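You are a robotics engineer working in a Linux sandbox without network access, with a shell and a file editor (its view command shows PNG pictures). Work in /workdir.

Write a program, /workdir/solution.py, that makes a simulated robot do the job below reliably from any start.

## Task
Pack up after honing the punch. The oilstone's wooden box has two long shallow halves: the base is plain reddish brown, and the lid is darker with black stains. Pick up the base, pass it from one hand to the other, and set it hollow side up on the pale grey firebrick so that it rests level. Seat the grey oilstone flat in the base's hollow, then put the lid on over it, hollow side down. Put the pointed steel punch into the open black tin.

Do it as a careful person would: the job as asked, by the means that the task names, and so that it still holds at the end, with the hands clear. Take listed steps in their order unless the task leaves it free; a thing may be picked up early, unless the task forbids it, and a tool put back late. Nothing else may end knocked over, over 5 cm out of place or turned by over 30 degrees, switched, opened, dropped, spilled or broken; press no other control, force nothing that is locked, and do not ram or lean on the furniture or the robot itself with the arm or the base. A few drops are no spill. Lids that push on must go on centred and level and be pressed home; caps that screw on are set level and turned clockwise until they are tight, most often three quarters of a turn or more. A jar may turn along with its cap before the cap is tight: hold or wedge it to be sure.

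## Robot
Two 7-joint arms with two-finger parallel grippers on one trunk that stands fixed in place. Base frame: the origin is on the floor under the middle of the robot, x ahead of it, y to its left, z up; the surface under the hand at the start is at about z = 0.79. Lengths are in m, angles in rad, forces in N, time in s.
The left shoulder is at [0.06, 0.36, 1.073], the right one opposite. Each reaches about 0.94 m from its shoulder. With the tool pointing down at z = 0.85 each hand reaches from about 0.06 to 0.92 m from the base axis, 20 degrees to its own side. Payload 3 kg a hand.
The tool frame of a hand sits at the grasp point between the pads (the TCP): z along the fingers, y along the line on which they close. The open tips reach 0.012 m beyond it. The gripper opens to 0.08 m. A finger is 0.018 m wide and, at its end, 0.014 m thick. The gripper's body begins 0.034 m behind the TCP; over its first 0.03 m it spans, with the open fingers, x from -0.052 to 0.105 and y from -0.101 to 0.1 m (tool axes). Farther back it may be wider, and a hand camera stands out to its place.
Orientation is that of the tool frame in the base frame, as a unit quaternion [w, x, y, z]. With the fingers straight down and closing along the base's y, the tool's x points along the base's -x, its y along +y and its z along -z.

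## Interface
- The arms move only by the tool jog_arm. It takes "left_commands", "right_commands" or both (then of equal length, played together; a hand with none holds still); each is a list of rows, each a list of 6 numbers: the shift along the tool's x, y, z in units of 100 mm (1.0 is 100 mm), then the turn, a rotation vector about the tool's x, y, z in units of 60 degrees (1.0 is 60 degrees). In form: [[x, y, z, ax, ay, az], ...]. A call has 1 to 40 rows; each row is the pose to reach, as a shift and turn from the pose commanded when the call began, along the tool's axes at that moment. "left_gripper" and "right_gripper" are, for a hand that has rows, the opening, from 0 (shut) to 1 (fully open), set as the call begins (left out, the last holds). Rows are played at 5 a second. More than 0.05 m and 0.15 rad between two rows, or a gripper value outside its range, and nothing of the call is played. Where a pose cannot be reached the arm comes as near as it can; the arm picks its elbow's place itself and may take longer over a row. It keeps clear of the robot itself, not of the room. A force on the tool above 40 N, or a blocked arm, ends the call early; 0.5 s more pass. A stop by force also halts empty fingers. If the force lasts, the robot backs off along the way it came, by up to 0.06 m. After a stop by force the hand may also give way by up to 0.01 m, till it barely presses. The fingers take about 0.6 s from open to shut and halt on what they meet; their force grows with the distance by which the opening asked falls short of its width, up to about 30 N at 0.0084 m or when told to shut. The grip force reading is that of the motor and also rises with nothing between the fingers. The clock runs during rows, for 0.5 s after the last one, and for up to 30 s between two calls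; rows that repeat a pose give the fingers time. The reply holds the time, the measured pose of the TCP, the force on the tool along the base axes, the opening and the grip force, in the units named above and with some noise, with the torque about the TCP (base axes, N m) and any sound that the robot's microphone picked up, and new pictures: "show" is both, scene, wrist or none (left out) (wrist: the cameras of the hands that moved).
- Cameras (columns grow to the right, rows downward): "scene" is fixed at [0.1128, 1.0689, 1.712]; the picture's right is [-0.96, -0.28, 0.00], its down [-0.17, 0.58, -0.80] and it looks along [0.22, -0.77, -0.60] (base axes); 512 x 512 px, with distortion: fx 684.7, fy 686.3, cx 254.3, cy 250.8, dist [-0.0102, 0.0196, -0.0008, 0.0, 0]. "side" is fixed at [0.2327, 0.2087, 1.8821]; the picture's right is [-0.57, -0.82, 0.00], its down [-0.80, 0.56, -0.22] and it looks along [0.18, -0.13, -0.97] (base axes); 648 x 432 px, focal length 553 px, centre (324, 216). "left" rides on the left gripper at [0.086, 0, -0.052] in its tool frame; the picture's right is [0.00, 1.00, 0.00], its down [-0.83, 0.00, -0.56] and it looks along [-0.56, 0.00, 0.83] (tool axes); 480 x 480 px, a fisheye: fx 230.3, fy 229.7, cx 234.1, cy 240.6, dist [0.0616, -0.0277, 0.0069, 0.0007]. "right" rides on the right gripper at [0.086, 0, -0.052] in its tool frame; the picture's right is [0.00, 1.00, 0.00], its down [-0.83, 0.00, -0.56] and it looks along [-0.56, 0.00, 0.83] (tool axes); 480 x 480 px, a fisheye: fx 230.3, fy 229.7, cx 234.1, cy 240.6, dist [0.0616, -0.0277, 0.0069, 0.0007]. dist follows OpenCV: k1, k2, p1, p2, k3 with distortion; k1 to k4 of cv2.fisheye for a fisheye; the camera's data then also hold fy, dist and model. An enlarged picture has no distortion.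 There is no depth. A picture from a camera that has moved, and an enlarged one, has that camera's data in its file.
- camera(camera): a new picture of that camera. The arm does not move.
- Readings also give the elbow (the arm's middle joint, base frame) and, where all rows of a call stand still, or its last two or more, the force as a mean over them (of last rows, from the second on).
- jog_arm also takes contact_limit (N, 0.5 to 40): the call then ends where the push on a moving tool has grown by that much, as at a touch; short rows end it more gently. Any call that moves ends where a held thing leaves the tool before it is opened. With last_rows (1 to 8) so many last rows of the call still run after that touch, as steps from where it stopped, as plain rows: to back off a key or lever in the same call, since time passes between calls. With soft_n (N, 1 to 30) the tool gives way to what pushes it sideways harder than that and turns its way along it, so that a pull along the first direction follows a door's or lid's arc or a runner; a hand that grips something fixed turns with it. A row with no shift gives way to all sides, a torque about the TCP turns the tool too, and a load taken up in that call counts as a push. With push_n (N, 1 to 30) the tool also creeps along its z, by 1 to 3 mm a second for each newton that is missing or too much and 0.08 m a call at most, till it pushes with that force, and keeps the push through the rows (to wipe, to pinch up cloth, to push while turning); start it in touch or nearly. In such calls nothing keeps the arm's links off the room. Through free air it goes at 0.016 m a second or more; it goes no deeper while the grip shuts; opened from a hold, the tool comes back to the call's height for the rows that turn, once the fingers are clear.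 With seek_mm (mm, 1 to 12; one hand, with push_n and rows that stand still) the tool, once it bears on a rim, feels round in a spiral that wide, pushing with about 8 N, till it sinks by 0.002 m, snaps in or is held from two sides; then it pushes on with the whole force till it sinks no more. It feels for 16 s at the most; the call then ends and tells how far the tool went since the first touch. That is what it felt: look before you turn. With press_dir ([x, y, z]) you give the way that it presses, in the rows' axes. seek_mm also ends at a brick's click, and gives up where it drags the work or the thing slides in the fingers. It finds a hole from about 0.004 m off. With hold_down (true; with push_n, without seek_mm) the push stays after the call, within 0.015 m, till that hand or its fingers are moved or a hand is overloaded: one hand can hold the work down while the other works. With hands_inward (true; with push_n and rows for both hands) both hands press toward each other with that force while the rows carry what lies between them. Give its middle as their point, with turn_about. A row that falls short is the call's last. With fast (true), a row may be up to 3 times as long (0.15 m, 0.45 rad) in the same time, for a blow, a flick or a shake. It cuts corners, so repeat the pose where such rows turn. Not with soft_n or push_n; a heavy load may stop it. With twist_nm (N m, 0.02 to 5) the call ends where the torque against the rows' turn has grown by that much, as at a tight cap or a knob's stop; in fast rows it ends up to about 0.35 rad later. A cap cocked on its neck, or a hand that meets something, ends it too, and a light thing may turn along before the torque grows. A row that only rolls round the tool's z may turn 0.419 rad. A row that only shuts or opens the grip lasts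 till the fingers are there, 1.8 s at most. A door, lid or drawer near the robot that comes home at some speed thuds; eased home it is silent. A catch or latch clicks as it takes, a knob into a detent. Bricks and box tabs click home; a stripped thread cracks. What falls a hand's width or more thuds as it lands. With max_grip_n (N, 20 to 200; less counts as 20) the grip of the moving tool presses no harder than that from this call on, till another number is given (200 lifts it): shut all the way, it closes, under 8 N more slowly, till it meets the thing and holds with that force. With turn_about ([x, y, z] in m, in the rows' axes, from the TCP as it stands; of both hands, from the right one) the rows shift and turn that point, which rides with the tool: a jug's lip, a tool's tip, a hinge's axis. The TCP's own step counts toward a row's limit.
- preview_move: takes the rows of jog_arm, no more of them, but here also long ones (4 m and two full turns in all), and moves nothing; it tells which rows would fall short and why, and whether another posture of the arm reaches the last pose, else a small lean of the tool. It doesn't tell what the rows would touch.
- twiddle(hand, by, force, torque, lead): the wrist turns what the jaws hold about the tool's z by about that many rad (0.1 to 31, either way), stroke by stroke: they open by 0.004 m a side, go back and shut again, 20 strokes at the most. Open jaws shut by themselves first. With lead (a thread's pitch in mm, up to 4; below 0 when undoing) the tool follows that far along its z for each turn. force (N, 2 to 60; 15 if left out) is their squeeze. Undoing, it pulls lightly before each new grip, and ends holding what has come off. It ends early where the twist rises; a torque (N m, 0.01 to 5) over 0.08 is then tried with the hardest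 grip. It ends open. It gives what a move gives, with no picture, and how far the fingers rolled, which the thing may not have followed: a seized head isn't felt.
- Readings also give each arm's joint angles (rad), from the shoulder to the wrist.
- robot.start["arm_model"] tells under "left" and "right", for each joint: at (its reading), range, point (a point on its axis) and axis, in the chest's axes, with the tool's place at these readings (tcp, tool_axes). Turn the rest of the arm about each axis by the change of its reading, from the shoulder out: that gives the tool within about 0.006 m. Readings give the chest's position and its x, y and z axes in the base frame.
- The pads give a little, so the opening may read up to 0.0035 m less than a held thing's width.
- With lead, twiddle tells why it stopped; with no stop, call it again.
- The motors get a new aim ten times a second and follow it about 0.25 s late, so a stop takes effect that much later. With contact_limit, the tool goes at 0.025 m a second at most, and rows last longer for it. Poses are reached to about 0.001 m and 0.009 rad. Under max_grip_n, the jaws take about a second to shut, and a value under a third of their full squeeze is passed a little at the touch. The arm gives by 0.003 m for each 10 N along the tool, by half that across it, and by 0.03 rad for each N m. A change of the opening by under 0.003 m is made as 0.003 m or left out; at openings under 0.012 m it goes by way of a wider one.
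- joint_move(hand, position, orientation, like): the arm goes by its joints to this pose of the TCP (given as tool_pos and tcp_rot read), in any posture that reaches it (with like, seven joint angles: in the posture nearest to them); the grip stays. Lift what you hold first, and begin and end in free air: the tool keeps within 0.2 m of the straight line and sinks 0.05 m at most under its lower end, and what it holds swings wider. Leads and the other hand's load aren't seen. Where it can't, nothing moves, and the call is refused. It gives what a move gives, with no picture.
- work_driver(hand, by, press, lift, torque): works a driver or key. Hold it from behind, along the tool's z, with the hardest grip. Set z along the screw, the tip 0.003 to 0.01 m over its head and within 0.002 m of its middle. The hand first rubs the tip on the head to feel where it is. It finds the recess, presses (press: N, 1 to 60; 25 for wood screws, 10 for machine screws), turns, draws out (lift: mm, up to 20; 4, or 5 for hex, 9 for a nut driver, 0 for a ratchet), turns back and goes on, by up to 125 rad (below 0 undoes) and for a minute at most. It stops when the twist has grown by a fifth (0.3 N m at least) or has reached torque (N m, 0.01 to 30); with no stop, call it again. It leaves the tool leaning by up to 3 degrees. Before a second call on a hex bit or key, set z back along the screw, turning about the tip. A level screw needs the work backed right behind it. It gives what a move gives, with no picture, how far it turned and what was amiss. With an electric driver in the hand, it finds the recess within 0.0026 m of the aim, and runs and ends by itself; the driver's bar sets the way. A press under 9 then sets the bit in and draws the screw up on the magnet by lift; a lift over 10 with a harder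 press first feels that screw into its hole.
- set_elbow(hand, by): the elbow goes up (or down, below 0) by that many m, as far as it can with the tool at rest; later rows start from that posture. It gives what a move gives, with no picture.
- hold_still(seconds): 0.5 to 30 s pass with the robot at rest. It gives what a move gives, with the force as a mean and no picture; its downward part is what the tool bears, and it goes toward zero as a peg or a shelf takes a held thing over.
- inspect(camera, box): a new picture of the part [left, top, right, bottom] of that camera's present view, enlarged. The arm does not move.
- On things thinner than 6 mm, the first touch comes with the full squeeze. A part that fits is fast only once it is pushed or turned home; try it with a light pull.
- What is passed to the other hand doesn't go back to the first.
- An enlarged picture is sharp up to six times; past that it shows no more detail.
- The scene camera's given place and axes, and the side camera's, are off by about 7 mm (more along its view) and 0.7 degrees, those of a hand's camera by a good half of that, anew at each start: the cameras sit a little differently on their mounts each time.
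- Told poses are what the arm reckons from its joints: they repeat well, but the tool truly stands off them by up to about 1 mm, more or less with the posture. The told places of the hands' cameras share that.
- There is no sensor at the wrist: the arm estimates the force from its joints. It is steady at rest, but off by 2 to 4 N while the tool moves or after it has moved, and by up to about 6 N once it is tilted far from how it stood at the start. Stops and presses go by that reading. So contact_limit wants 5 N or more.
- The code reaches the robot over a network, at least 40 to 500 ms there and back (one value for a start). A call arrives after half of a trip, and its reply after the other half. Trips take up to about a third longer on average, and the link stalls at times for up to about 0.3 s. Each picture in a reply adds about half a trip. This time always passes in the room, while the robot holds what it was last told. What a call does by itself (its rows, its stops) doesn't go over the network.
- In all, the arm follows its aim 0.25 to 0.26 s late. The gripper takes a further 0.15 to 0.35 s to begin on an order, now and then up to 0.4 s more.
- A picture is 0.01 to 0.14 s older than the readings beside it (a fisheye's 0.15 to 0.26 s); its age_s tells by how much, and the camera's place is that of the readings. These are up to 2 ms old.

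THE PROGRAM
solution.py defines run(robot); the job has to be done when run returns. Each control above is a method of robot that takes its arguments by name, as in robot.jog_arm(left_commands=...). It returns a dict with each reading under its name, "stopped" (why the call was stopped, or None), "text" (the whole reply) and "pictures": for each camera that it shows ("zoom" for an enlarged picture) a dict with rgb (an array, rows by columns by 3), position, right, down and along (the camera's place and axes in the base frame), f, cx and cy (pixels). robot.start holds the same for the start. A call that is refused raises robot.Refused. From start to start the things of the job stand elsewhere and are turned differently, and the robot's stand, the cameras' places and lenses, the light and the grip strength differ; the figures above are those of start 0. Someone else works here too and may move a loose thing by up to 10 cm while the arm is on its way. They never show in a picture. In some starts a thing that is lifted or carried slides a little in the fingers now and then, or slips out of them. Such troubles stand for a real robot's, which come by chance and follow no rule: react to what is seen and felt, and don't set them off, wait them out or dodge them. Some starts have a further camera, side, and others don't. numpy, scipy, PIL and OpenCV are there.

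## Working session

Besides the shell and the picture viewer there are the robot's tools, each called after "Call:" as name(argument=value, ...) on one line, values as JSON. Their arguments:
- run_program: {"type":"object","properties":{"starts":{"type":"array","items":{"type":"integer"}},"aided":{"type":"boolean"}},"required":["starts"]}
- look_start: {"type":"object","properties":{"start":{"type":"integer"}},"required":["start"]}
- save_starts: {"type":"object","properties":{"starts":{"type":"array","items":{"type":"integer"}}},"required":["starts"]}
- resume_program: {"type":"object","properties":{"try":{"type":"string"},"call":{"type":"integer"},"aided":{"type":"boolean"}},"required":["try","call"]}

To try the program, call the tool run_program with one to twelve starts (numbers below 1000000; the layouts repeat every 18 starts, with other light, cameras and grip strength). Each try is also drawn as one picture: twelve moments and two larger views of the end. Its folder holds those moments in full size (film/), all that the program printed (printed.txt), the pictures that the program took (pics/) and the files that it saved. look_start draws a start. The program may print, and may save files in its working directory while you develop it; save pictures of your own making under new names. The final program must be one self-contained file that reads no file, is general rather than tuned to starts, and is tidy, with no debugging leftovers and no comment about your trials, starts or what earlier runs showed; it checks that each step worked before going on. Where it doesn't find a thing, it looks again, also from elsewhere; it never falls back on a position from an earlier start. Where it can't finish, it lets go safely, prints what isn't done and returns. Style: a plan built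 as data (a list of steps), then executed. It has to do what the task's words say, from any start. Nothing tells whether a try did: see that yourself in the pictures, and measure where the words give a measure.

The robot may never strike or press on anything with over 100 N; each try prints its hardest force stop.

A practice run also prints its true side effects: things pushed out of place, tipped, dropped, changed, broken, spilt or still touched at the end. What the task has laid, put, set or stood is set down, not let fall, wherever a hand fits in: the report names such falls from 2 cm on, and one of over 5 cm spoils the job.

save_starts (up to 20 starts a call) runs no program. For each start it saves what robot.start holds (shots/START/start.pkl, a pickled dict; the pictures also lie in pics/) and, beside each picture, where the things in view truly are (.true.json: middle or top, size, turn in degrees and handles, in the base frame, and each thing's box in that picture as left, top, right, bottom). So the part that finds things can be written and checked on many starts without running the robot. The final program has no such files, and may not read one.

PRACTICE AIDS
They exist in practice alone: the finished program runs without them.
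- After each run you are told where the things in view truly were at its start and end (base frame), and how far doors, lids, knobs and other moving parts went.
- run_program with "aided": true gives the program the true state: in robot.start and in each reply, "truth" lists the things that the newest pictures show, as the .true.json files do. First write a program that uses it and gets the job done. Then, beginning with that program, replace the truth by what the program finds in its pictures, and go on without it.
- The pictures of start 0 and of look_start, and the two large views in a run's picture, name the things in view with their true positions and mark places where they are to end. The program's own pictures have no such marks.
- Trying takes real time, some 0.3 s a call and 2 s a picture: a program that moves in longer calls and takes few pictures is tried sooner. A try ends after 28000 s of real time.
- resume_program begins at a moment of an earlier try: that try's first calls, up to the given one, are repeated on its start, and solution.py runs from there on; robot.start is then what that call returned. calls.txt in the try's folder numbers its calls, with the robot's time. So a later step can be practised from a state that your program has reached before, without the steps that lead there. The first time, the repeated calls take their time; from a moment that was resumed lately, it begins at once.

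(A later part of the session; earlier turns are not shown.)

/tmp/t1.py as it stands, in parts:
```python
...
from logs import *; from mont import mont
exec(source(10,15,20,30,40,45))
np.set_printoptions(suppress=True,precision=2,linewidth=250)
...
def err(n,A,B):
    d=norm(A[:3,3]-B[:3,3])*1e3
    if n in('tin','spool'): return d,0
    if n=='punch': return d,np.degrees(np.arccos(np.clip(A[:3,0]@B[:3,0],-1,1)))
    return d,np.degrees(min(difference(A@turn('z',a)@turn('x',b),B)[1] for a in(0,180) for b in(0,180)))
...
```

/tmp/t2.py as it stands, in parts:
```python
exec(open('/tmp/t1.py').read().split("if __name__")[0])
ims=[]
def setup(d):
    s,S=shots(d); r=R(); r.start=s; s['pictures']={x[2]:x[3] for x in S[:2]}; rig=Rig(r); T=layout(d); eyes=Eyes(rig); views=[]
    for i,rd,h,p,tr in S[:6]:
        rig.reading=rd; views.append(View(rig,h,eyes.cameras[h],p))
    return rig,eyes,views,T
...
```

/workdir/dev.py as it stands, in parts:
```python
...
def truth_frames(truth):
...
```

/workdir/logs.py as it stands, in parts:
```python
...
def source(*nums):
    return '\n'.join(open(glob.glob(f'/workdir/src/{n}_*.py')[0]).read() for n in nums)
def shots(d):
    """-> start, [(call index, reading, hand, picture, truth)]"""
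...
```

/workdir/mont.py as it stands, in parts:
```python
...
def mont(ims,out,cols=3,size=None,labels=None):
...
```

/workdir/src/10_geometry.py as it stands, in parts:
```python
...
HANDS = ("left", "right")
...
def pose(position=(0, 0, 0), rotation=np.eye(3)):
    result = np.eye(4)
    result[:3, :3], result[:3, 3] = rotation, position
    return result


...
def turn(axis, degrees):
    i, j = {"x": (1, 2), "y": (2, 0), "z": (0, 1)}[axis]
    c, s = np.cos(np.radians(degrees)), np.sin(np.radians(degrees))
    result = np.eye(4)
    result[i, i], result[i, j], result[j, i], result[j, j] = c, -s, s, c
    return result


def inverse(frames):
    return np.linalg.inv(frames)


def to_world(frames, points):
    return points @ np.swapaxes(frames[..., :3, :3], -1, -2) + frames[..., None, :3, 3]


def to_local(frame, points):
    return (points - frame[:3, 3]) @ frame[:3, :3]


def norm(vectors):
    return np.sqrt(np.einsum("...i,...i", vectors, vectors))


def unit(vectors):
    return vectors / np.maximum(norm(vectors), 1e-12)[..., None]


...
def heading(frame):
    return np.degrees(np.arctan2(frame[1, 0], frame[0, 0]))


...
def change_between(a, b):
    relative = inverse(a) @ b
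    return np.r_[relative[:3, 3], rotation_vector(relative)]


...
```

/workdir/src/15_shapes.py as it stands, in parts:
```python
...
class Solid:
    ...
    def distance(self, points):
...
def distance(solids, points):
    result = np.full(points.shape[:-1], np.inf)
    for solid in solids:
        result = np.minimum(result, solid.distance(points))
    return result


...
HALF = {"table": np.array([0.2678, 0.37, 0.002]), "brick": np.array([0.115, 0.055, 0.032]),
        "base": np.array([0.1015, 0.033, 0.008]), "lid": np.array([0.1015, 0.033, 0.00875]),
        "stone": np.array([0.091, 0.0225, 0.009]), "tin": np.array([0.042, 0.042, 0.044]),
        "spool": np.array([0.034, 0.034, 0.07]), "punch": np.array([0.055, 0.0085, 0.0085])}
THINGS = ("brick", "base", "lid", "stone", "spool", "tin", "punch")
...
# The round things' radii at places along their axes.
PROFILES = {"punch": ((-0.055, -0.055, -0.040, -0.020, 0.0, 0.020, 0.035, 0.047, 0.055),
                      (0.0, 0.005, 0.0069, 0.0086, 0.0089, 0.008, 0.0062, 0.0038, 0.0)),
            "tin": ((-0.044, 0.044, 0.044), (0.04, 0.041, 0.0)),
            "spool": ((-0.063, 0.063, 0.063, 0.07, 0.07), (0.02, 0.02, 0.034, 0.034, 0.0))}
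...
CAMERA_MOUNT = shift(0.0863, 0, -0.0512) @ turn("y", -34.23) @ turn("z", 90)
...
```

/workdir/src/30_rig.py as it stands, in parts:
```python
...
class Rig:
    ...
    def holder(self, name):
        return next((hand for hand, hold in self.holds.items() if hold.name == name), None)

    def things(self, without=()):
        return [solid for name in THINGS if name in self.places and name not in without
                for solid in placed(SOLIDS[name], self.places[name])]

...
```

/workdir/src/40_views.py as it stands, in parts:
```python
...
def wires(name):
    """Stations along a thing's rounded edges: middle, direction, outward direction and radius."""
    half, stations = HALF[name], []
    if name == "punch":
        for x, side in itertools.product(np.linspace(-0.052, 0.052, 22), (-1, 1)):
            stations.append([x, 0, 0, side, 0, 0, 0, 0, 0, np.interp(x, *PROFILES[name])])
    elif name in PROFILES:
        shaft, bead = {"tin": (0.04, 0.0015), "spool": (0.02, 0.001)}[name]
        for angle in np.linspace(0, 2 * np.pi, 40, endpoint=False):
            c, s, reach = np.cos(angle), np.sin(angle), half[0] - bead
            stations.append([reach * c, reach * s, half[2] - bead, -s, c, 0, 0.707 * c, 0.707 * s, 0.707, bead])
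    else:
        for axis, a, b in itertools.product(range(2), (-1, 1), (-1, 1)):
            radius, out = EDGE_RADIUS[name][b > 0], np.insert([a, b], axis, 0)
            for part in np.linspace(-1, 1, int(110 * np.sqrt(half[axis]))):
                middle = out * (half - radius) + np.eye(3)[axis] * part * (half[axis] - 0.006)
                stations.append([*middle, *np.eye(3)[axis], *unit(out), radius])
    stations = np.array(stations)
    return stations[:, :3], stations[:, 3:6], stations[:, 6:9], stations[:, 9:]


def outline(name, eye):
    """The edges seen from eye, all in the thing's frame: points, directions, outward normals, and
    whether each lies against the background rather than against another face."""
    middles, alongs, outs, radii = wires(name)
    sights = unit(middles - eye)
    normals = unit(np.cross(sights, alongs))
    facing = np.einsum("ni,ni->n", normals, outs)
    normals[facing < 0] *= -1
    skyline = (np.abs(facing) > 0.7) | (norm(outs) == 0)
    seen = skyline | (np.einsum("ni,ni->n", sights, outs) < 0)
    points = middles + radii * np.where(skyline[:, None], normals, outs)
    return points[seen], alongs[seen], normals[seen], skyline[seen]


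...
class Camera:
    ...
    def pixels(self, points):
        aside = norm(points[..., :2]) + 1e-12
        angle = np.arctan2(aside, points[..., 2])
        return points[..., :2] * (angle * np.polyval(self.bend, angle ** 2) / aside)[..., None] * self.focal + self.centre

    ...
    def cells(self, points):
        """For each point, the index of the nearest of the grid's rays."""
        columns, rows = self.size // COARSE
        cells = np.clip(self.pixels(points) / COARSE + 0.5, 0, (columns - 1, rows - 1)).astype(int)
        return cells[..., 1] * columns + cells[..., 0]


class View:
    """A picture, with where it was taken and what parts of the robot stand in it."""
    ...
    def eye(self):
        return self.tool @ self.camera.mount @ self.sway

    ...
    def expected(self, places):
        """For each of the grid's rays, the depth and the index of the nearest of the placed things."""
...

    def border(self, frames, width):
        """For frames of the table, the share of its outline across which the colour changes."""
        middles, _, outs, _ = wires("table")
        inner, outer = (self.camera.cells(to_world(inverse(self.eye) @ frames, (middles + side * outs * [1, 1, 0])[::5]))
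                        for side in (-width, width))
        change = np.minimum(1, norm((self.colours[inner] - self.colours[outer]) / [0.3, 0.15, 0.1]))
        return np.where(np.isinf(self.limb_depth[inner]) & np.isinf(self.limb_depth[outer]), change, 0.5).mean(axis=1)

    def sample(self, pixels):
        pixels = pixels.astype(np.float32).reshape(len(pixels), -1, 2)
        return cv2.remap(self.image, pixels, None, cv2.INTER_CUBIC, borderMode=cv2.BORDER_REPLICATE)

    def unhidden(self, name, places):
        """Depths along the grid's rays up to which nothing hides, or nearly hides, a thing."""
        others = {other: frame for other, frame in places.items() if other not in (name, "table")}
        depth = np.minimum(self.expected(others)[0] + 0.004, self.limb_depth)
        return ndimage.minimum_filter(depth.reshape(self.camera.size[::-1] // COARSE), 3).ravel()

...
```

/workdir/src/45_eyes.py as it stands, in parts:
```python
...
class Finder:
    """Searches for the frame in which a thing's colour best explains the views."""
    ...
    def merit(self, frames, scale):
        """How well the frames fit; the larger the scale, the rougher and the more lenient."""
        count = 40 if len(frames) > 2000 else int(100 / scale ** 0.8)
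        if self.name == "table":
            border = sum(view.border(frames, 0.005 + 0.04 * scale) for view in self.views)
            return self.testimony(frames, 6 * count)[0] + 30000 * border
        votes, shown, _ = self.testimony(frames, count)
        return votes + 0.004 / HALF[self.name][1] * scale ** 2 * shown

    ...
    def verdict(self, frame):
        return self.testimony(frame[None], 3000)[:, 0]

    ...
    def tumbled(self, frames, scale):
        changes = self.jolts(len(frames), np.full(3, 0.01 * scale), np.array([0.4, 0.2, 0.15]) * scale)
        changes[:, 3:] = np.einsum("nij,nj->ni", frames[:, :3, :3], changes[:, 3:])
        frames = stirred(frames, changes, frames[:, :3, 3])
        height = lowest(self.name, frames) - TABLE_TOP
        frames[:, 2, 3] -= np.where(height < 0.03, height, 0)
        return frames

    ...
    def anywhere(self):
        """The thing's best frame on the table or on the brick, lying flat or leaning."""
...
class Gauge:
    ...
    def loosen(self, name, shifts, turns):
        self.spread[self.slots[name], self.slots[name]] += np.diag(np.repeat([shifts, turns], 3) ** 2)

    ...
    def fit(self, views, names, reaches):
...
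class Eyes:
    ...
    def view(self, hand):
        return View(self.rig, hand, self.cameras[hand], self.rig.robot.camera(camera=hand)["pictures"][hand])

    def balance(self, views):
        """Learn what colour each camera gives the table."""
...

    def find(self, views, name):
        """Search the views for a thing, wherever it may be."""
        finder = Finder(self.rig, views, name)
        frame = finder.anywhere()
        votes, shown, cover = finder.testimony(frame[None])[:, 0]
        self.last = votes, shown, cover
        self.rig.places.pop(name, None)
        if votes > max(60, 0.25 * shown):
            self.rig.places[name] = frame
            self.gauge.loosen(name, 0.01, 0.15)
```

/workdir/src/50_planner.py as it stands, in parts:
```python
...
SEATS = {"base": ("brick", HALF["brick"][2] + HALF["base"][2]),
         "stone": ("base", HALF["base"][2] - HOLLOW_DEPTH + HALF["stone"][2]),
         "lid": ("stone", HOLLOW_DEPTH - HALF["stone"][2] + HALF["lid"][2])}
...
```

```bash
cd /workdir && sed -i 's/finder.testimony(frame\[None\])\[:, 0\]/finder.verdict(frame)/' src/45_eyes.py
export OMP_NUM_THREADS=1 OPENBLAS_NUM_THREADS=1; python3 /tmp/t1.py 0 > /tmp/a.txt 2>&1 & python3 /tmp/t1.py 1 > /tmp/b.txt 2>&1; wait; cat /tmp/a.txt /tmp/b.txt | sed 's/([0-9/]*) //g'
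```

```text
004_start7 12s tab0 4/0 ta 0.83 0.5/0 br 0.92 0.7/0 ba 0.96 1.3/1 li 0.90 0.8/0 st 0.72 0.5/0 sp 0.87 1.1/0 ti 0.82 0.2/0 pu 0.92 1.4/1
005_start18 12s tab0 8/0 ta 0.80 0.6/0 br 0.94 1.8/0 ba 0.92 2.1/0 li 0.94 2.1/0 st 0.92 1.2/0 sp 0.80 0.7/0 ti 0.71 0.9/0 pu 0.96 1.4/1
005_start20 11s tab0 5/0 ta 0.84 0.8/0 br 0.95 1.4/0 ba 0.80 1.6/0 li 0.93 0.7/0 st 0.94 0.8/0 sp 0.77 1.6/0 ti 0.71 2.2/0 pu 0.92 6.1/179
005_start22 12s tab0 3/0 ta 0.86 0.4/0 br 0.93 1.4/0 ba 0.94 1.7/1 li 0.92 1.9/0 st 0.83 1.0/0 sp 0.76 1.6/0 ti 0.84 1.4/0 punch LOST [ 227.38 1494.92 1660.64]
005_start24 13s tab0 2/0 ta 0.84 1.3/0 br 0.97 1.1/0 ba 0.96 1.9/1 li 0.93 0.5/0 st 0.71 1.0/0 sp 0.85 1.7/0 ti 0.76 1.5/0 pu 0.95 3.1/0
005_start26 11s tab0 9/0 ta 0.88 0.6/0 br 0.94 1.4/0 ba 0.97 2.0/1 li 0.92 1.1/0 st 0.81 0.3/0 sp 0.79 0.8/0 ti 0.79 0.8/0 pu 0.85 8.0/180
007_start1 12s tab0 2/0 ta 0.80 0.8/0 br 0.94 1.0/0 ba 0.96 1.2/0 li 0.92 1.4/0 st 0.85 0.4/0 sp 0.81 0.7/0 ti 0.79 0.6/0 pu 0.92 2.1/0
007_start4 13s tab0 10/0 ta 0.85 1.2/0 br 0.93 1.0/0 ba 0.94 1.0/1 li 0.92 1.6/0 st 0.84 1.3/0 sp 0.78 0.4/0 ti 0.81 0.4/0 punch LOST [ 222.26 1535.03 1701.71]
007_start9 15s tab0 3/0 ta 0.84 0.5/0 br 0.91 1.0/0 ba 0.96 1.4/0 li 0.93 0.8/0 st 0.64 0.3/0 sp 0.85 1.2/0 ti 0.83 0.4/0 pu 0.92 4.0/178
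004_start13 12s tab0 7/0 ta 0.83 1.1/0 br 0.92 0.8/0 ba 0.88 1.3/0 li 0.96 2.6/0 st 0.81 0.4/0 sp 0.79 1.3/0 ti 0.86 0.8/0 punch LOST [ 634.65 3487.66 4103.56]
005_start19 11s tab0 1/0 ta 0.78 1.7/0 br 0.94 0.5/0 ba 0.96 0.8/0 li 0.91 0.4/0 st 0.88 0.9/0 sp 0.80 0.4/0 ti 0.87 0.6/0 pu 0.89 8.8/180
005_start21 11s tab0 10/1 ta 0.82 7.4/0 br 0.83 4.0/0 ba 0.95 3.3/10 li 0.86 2.7/1 st 0.74 2.5/3 sp 0.72 4.1/0 ti 0.75 2.9/0 pu 0.64 1.7/179
005_start23 13s tab0 2/0 ta 0.87 1.4/0 br 0.93 0.8/1 ba 0.94 1.0/0 li 0.96 1.1/0 st 0.82 0.7/0 sp 0.75 0.2/0 ti 0.42 1.1/0 pu 0.89 4.1/179
005_start25 12s tab0 3/0 ta 0.81 1.0/0 br 0.95 0.9/0 ba 0.96 0.7/0 li 0.96 1.7/0 st 0.84 1.5/0 sp 0.85 0.7/0 ti 0.88 0.8/0 pu 0.91 1.1/0
006_start0 11s tab0 6/0 ta 0.81 1.8/0 br 0.95 0.7/0 ba 0.97 0.8/1 li 0.91 0.8/0 st 0.91 0.4/0 sp 0.82 0.5/0 ti 0.77 0.7/0 pu 0.96 2.1/1
007_start2 16s tab0 2/0 ta 0.85 0.7/0 br 0.96 0.6/0 ba 0.84 0.3/0 li 0.93 1.6/0 st 0.92 0.4/0 sp 0.80 1.0/0 ti 0.63 1.7/0 pu 0.91 8.1/180
007_start8 14s tab0 7/0 ta 0.91 1.1/0 br 0.93 0.9/0 ba 0.96 1.1/1 li 0.92 0.6/0 st 0.82 0.8/0 sp 0.82 0.4/0 ti 0.88 0.4/0 pu 0.88 2.0/0
007_start13 15s tab0 6/0 ta 0.84 1.2/0 br 0.91 1.5/1 ba 0.88 1.2/0 li 0.91 1.5/0 st 0.88 0.8/0 sp 0.85 2.5/0 ti 0.87 2.1/0 pu 0.92 3.0/0
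```

```bash
cd /workdir && cat > devdraw.py <<'EOF'
def overlay(view,places,edges=None,scale=1.5,gain=1.5):
    im=cv2.resize(np.clip((view.image[:,:,::-1]-12)*gain,0,255).astype('u1'),None,fx=scale,fy=scale,interpolation=cv2.INTER_CUBIC)
    P=lambda p: tuple(int(round(q*16)) for q in (p+.5)*scale-.5)
    for n,f in places.items():
        S=inverse(view.eye)@f; pts=to_world(S,outline(n,inverse(S)[:3,3])[0]); cl=view.unhidden(n,places)
        for p in view.camera.pixels(pts[norm(pts)*.98<cl[view.camera.cells(pts)]]): cv2.circle(im,P(p),14,(0,255,0),-1,cv2.LINE_AA,4)
    for (v,n),e in (edges or {}).items():
        if v is view and e:
            for p,t in zip(view.camera.pixels(e[2]),e[3]):
                if t>.05: cv2.circle(im,P(p),8,(0,0,255),-1,cv2.LINE_AA,4)
    return im
EOF
cat > /tmp/t3.py <<'EOF'
exec(open('/tmp/t2.py').read().split("\nif __name__")[0]); exec(open('devdraw.py').read())
rig,eyes,views,T=setup('005_start21')
eyes.balance(views[:2]); eyes.find(views[:2],'table'); print((rig.places['table']-T['table'])[:2]*1e3)
eyes.gauge.fit(views,['table'],(.012,.006,.003)); print((rig.places['table']-T['table'])[:2]*1e3)
for h in HANDS: print(change_between(CAMERA_MOUNT,eyes.cameras[h].mount)*1e3)
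mont([overlay(v,rig.places,eyes.gauge.edges,1.2)[:480] for v in views],'v/m.png',3)
EOF
python3 /tmp/t3.py
```

```text
[[ -0.06  11.     0.    -8.12]
 [-11.    -0.06   0.    -4.95]]
[[-0.01  4.19 -1.51 -7.95]
 [-4.19 -0.01  0.66 -0.07]]
[ 3.23  1.8  -2.45 -0.84  0.06  0.34]
[-1.39  1.58 -3.46  4.71  2.2   3.79]
```

View /workdir/v/m.png

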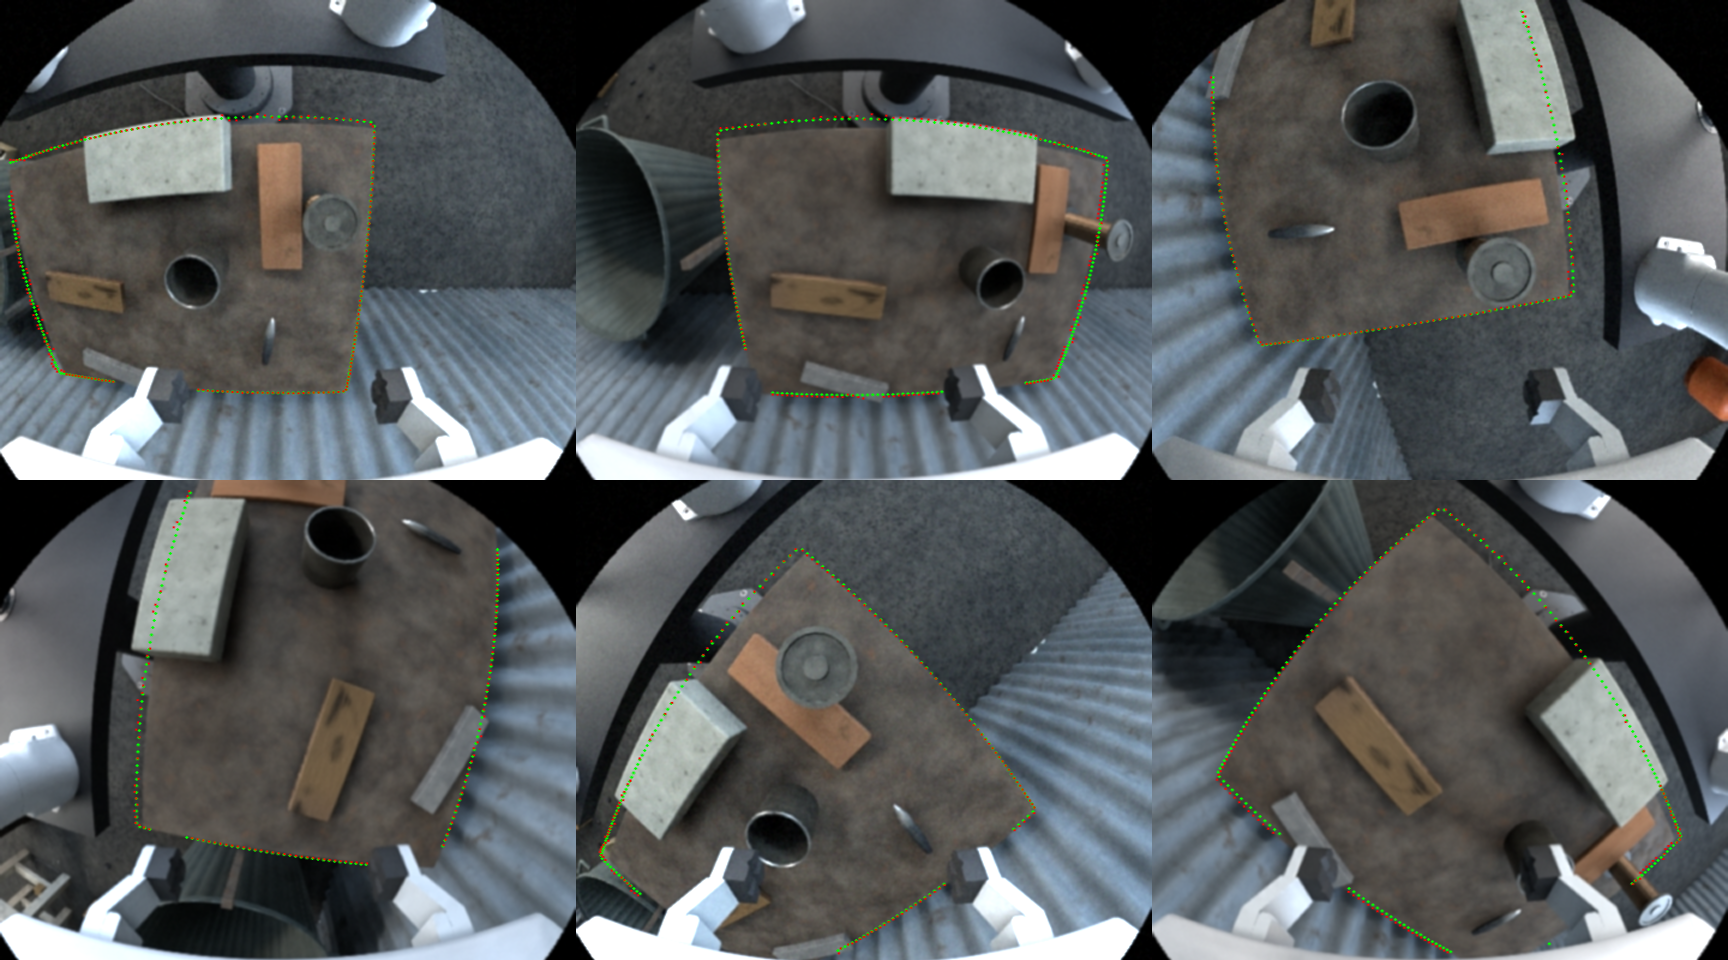

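```bash
cd /workdir && python3 - <<'EOF'
p='/workdir/src/40_views.py'; s=open(p).read()
s=s.replace("def border(self, frames, width):","def border(self, frames, others, width):")
s=s.replace("        return np.where(np.isinf(self.limb_depth[inner]) & np.isinf(self.limb_depth[outer]), change, 0.5).mean(axis=1)",
"        clear = self.unhidden(\"table\", others)\n        return np.where(np.minimum(clear[inner], clear[outer]) > 2, change, 0.5).mean(axis=1)")
open(p,'w').write(s)
p='/workdir/src/45_eyes.py'; s=open(p).read()
s=s.replace("view.border(frames, 0.005","view.border(frames, self.others, 0.005")
s=s.replace('''        frames[:, 2, 3] -= np.where(height < 0.03, height, 0)
''','''        borne = (height > 0.03) & (distance(self.rig.things((self.name, "spool")), frames[:, :3, 3]) < 0.04)
        frames[:, 2, 3] -= np.where(borne, 0, height)
''')
a=s.index("    def find(self, views, name):")
s=s[:a]+'''    def find(self, views, name):
        """Search the views for a thing, wherever it may be."""
        finder = Finder(self.rig, views, name)
        frame = finder.anywhere()
        votes, shown, _ = finder.verdict(frame)
        self.last = votes, shown, _
        self.rig.places.pop(name, None)
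        if votes > max(100, 0.3 * shown):
            self.rig.places[name] = frame
            self.gauge.loosen(name, 0.01, 0.15)

    def survey(self, views):
        """Find the table and all things that no hand holds, and tune the cameras' mounts on them."""
        places = self.rig.places
        loose = [name for name in THINGS if not self.rig.holder(name)]
        self.balance(views)
        for name in (*loose, "table", *(name for name in loose if name in SEATS)):
            self.find(views, name)
        self.gauge.fit(views, [name for name in ("table", *loose) if name in places], (0.008, 0.006, 0.004, 0.003, 0.002))
        self.balance(views)


'''
open(p,'w').write(s)
s=open('/tmp/t1.py').read()
a=s.index("    eyes.gauge.fit(views,['table']")
s=s[:a]+'''    eyes.survey(views); o={n:Finder(rig,views,n).verdict(f) for n,f in rig.places.items()}
    print(d,'%.0fs'%(time.time()-t),' '.join('%s %.2f %.1f/%.0f'%(n[:2],o[n][0]/o[n][1],*err(n,rig.places[n],T[n])) if n in rig.places else f'{n} LOST' for n in ('table',)+THINGS))
'''
s=s.replace("source(10,15,20,30,40,45)","source(10,15,20,30,40,45,50)")
open('/tmp/t1.py','w').write(s)
EOF
export OMP_NUM_THREADS=1 OPENBLAS_NUM_THREADS=1; python3 /tmp/t1.py 0 > /tmp/a.txt 2>&1 & python3 /tmp/t1.py 1 > /tmp/b.txt 2>&1; wait; cat /tmp/a.txt /tmp/b.txt
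cat > /tmp/t4.py <<'EOF'
exec(open('/tmp/t2.py').read().split("\nif __name__")[0]); exec(open('devdraw.py').read())
ims=[]
for d in ('007_start1','007_start2','007_start13','006_start0'):
    rig,eyes,views,T=setup(d); rig.places=dict(T)
    for n in T: eyes.gauge.loosen(n,.01,.1)
    eyes.gauge.fit(views,list(T),(.008,.006,.004,.003,.002)); eyes.balance(views)
    i,rd,h,p,tr=shots(d)[1][-5]; rig.reading=rd; v=View(rig,h,eyes.cameras[h],p); F=truth_frames(tr)['punch']; F=pose(F[:3,3])@turn('z',heading(F))
    x,y=np.meshgrid(np.arange(-.0625,.0625,.00014),np.arange(-.014,.014,.00014))
    im=np.clip((v.sample(v.camera.pixels(to_world(inverse(v.eye)@F,np.dstack([x,y,0*x]))))-12)*2,0,255).astype('u1')[:,:,::-1].copy()
    for a in np.arange(-.055,.0551,.0025):
        for s in(-1,1): cv2.circle(im,(int((a+.0625)/.00014),int((s*np.interp(a,*PROFILES['punch'])+.014)/.00014)),1,(0,255,0),-1)
    ims.append(im)
rig,eyes,views,T=setup('007_start4')
mont(ims,'v/m.png',2)
def crop(v,P,r=75,z=3):
    c=v.camera.pixels(to_local(v.eye,P)); return cv2.resize(cv2.getRectSubPix(np.clip((v.image[:,:,::-1]-12)*1.7,0,255).astype('u1'),(2*r,2*r),tuple(c)),None,fx=z,fy=z)
cv2.imwrite('v/m.png',np.vstack([cv2.imread('v/m.png'),np.hstack([crop(views[k],T['punch'][:3,3]) for k in(0,1,2,4)])[:,:ims[0].shape[1]*2]]))
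EOF
python3 /tmp/t4.py
```

```text
004_start7 19s ta 0.90 0.5/0 br 0.94 0.7/0 ba 0.96 0.8/1 li 0.90 0.7/0 st 0.78 0.5/0 sp 0.83 4.4/0 ti 0.84 0.2/0 pu 0.94 1.0/1
005_start18 16s ta 0.92 0.7/0 br 0.95 1.8/0 ba 0.96 2.1/0 li 0.93 2.1/0 st 0.94 1.3/0 sp 0.82 0.6/0 ti 0.75 1.1/0 pu 0.96 1.3/1
005_start20 19s ta 0.92 0.8/0 br 0.95 1.4/0 ba 0.81 1.6/0 li 0.91 0.7/0 st 0.94 0.9/0 sp 0.79 1.7/0 ti 0.74 2.3/0 pu 0.94 10.1/179
005_start22 18s ta 0.93 0.5/0 br 0.94 1.3/0 ba 0.94 3.2/1 li 0.87 2.0/0 st 0.84 1.0/0 sp 0.73 3.6/0 ti 0.86 1.4/0 punch LOST
005_start24 21s ta 0.92 1.3/0 br 0.98 1.1/0 ba 0.96 1.8/1 li 0.91 0.5/0 st 0.78 1.0/0 sp 0.87 1.6/0 ti 0.78 1.5/0 pu 0.94 4.7/1
005_start26 23s ta 0.93 0.6/0 br 0.93 1.4/0 ba 0.97 1.9/1 li 0.89 1.1/0 st 0.80 0.4/0 sp 0.78 3.7/0 ti 0.82 0.7/0 pu 0.81 10.5/180
007_start1 25s ta 0.92 0.8/0 br 0.96 1.0/0 ba 0.96 1.1/0 li 0.89 1.4/0 st 0.87 0.5/0 sp 0.83 0.9/0 ti 0.81 0.7/0 pu 0.92 8.8/180
007_start4 24s ta 0.92 1.2/0 br 0.93 0.9/0 ba 0.94 1.7/1 li 0.89 1.6/0 st 0.85 1.3/0 sp 0.79 0.6/0 ti 0.83 0.2/0 punch LOST
007_start9 19s ta 0.94 0.5/0 br 0.92 1.0/0 ba 0.96 1.2/1 li 0.91 0.9/0 st 0.66 0.3/0 sp 0.82 3.7/0 ti 0.86 0.3/0 pu 0.93 4.6/178
004_start13 19s ta 0.90 0.9/0 br 0.95 0.6/0 ba 0.87 1.1/0 li 0.96 3.6/1 st 0.87 0.7/0 sp 0.77 3.5/0 ti 0.88 1.0/0 punch LOST
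005_start19 17s ta 0.91 1.7/0 br 0.95 0.4/0 ba 0.96 1.0/1 li 0.89 0.4/0 st 0.89 0.9/0 sp 0.78 3.9/0 ti 0.88 0.6/0 pu 0.90 7.6/180
005_start21 18s ta 0.93 1.8/0 br 0.80 0.5/0 ba 0.97 0.9/1 li 0.93 0.4/1 st 0.86 1.2/0 sp 0.81 0.4/0 ti 0.80 0.2/0 pu 0.84 1.4/178
005_start23 19s ta 0.95 1.4/0 br 0.95 0.8/0 ba 0.97 1.0/0 li 0.95 1.1/0 st 0.82 0.7/0 sp 0.76 2.2/0 ti 0.45 1.1/0 pu 0.89 6.3/180
005_start25 22s ta 0.92 1.0/0 br 0.96 0.9/0 ba 0.96 0.8/0 li 0.95 1.6/0 st 0.85 1.4/0 sp 0.83 4.3/0 ti 0.90 0.8/0 pu 0.94 1.6/0
006_start0 22s ta 0.90 1.8/0 br 0.96 0.7/0 ba 0.96 0.9/1 li 0.88 0.9/0 st 0.93 0.4/0 sp 0.80 3.8/0 ti 0.79 0.7/0 pu 0.96 2.7/1
007_start2 22s ta 0.93 0.7/0 br 0.96 0.6/0 ba 0.83 0.3/0 li 0.91 1.7/0 st 0.92 0.4/0 sp 0.82 1.0/0 ti 0.68 1.7/0 pu 0.92 6.2/179
007_start8 26s ta 0.93 1.1/0 br 0.94 0.9/0 ba 0.98 1.0/1 li 0.89 0.7/0 st 0.81 0.7/0 sp 0.83 0.3/0 ti 0.89 0.2/0 pu 0.84 6.5/180
007_start13 21s ta 0.91 1.2/0 br 0.92 1.5/1 ba 0.89 1.6/0 li 0.90 1.4/1 st 0.95 4.6/28 sp 0.87 2.4/0 ti 0.90 2.1/0 punch LOST
```

View /workdir/v/m.png

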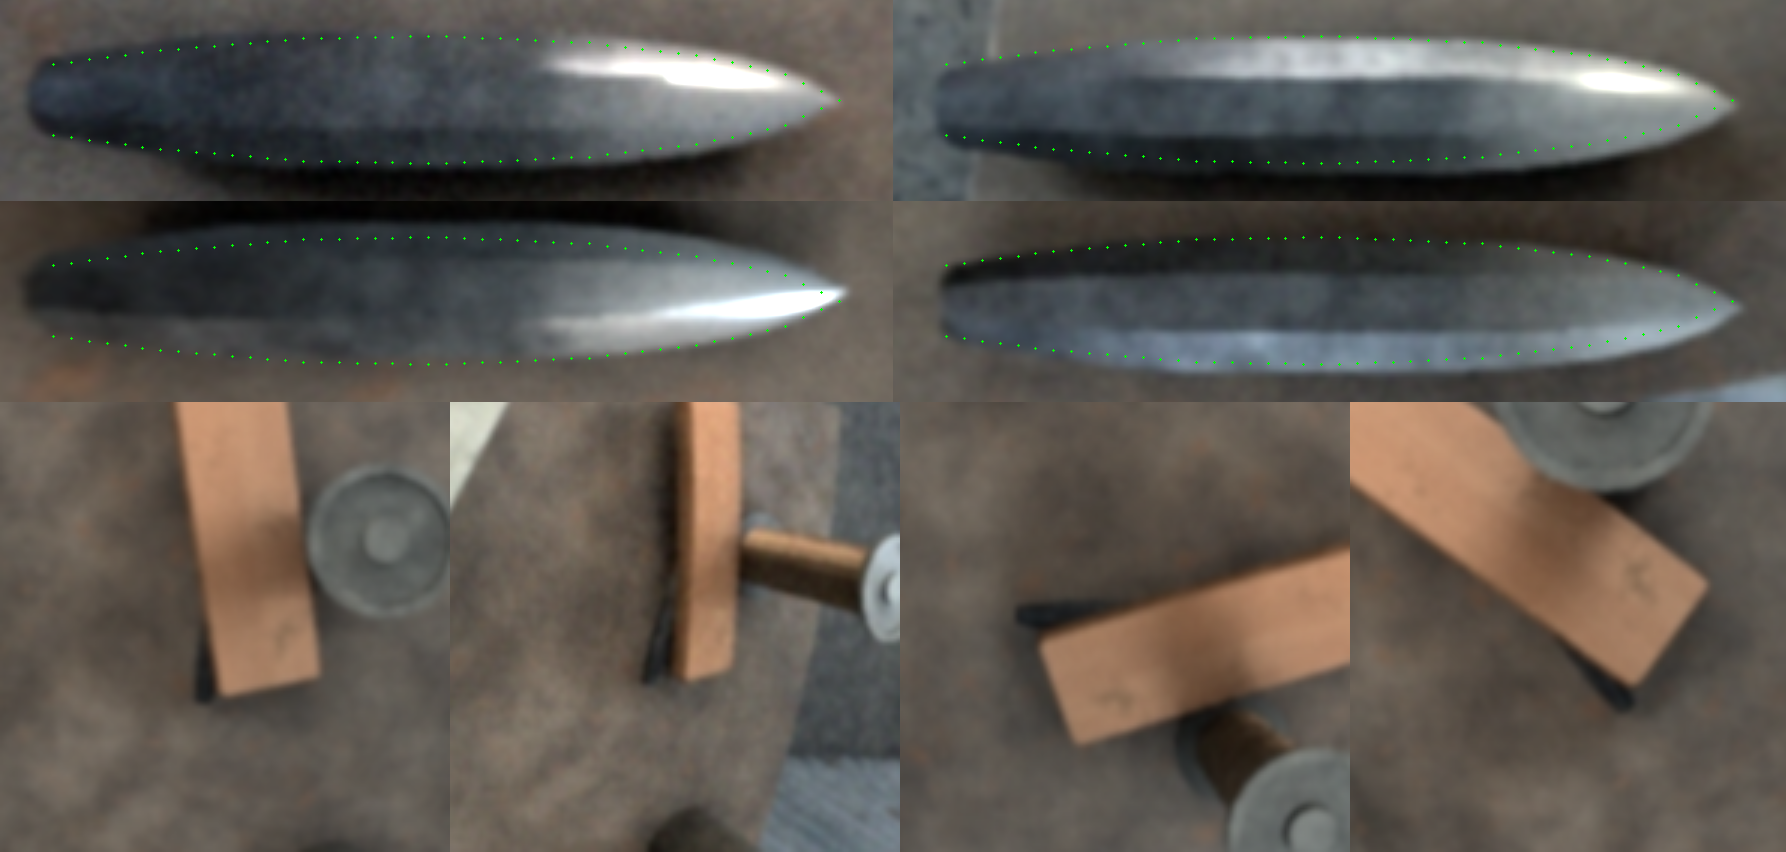

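```bash
cd /workdir && python3 - <<'EOF'
p='/workdir/src/15_shapes.py'; s=open(p).read()
s=s.replace('''((-0.055, -0.055, -0.040, -0.020, 0.0, 0.020, 0.035, 0.047, 0.055),
                      (0.0, 0.005, 0.0069, 0.0086, 0.0089, 0.008, 0.0062, 0.0038, 0.0))''','''((-0.055, -0.055, -0.040, -0.022, 0.0, 0.020, 0.035, 0.047, 0.055),
                      (0.0, 0.0044, 0.007, 0.009, 0.0092, 0.0086, 0.007, 0.0038, 0.0))''')
open(p,'w').write(s)
p='/workdir/src/40_views.py'; s=open(p).read()
s=s.replace('''        for x, side in itertools.product(np.linspace(-0.052, 0.052, 22), (-1, 1)):
''','''        stations = [[0.0545 * side, 0, 0, 0, 0, 0, side, 0, 0, 0.0] for side in (-1, 1)] * 2
        for x, side in itertools.product(np.linspace(-0.05, 0.048, 22), (-1, 1)):
''')
s=s.replace('''    normals = unit(np.cross(sights, alongs))
''','''    alongs = np.where(alongs.any(axis=1, keepdims=True), alongs, unit(np.cross(sights, outs)))
    normals = unit(np.cross(sights, alongs))
''')
open(p,'w').write(s)
p='/workdir/src/45_eyes.py'; s=open(p).read()
s=s.replace("return votes + 0.004 / HALF[self.name][1] * scale ** 2 * shown","return votes + (0.006 / HALF[self.name][1] * scale ** 2 - 0.25) * shown")
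s=s.replace("self.gauge.loosen(name, 0.01, 0.15)","self.gauge.loosen(name, 0.004, 0.1)")
open(p,'w').write(s)
EOF
cat > /tmp/c3.py <<'EOF'
exec(open('/tmp/t2.py').read().split("\nif __name__")[0])
A={}
for d in SURVEYS+FULL:
    rig,eyes,views,T=setup(d); rig.places=dict(T)
    for n in T: eyes.gauge.loosen(n,.002,.03)
    eyes.gauge.fit(views,list(T),(.008,.005,.003,.002)); eyes.balance(views); P=rig.places
    for v in views:
        dep,own=v.expected(P); W=v.eye[:3,3]+dep[:,None]*(v.camera.grid@v.eye[:3,:3].T)
        for j,n in enumerate(P):
            m=(own==j)&np.isinf(v.limb_depth); top=to_local(P[n],W[m])@(P[n][2,:3])>0.8*(abs(P[n][2,:3])@HALF[n]) if n!='base' else abs(to_local(P[n],W[m])[:,2])>.0079
            c=v.colours[m]-v.camera.table_colour
            if n=='punch' and d in('007_start4','005_start22'): A.setdefault((n,'hid'),[]).append(c)
            elif n!='table': A.setdefault((n,'top'),[]).append(c[top]); A.setdefault((n,'side'),[]).append(c[~top])
np.set_printoptions(precision=3)
for k,a in A.items():
    a=np.vstack(a); print(k,len(a),*np.percentile(a,[10,50,90],axis=0).T)
EOF
python3 /tmp/c3.py
```

```text
('base', 'top') 54086 [-0.063  0.195  0.403] [0.268 0.34  0.385] [0.023 0.041 0.055]
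('base', 'side') 16112 [-0.335  0.213  0.425] [0.209 0.324 0.374] [0.02  0.039 0.054]
('brick', 'top') 206455 [0.511 0.651 0.735] [-0.141 -0.114 -0.089] [-0.071 -0.062 -0.052]
('brick', 'side') 28943 [-0.492 -0.03   0.582] [-0.209 -0.098 -0.009] [-0.083 -0.058 -0.035]
('stone', 'top') 37349 [0.195 0.338 0.424] [-0.182 -0.159 -0.128] [-0.019 -0.01   0.   ]
('stone', 'side') 7606 [-0.23   0.093  0.287] [-0.205 -0.116 -0.057] [-0.018 -0.003  0.01 ]
('lid', 'top') 64143 [-0.069  0.116  0.239] [0.182 0.27  0.33 ] [-0.092 -0.064 -0.02 ]
('lid', 'side') 4602 [-0.279  0.011  0.206] [0.099 0.169 0.246] [-0.027 -0.003  0.015]
('punch', 'top') 3190 [-0.387 -0.103  0.442] [-0.294 -0.228 -0.155] [-0.029 -0.01   0.013]
('punch', 'side') 4142 [-0.522 -0.081  0.603] [-0.27  -0.159 -0.084] [-0.023 -0.003  0.02 ]
('tin', 'top') 33167 [-1.507 -0.774  0.046] [-0.197 -0.126 -0.033] [-0.075 -0.036  0.003]
('tin', 'side') 19866 [-0.767 -0.344 -0.122] [-0.131 -0.034  0.019] [-0.069 -0.044 -0.017]
('spool', 'top') 38999 [-0.019  0.169  0.332] [-0.176 -0.15  -0.109] [-0.053 -0.04  -0.021]
('spool', 'side') 11621 [-0.801 -0.381  0.324] [-0.136  0.183  0.276] [-0.042 -0.012  0.02 ]
('punch', 'hid') 470 [-0.727 -0.535 -0.312] [-0.2   -0.065  0.169] [-0.018  0.01   0.049]
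```

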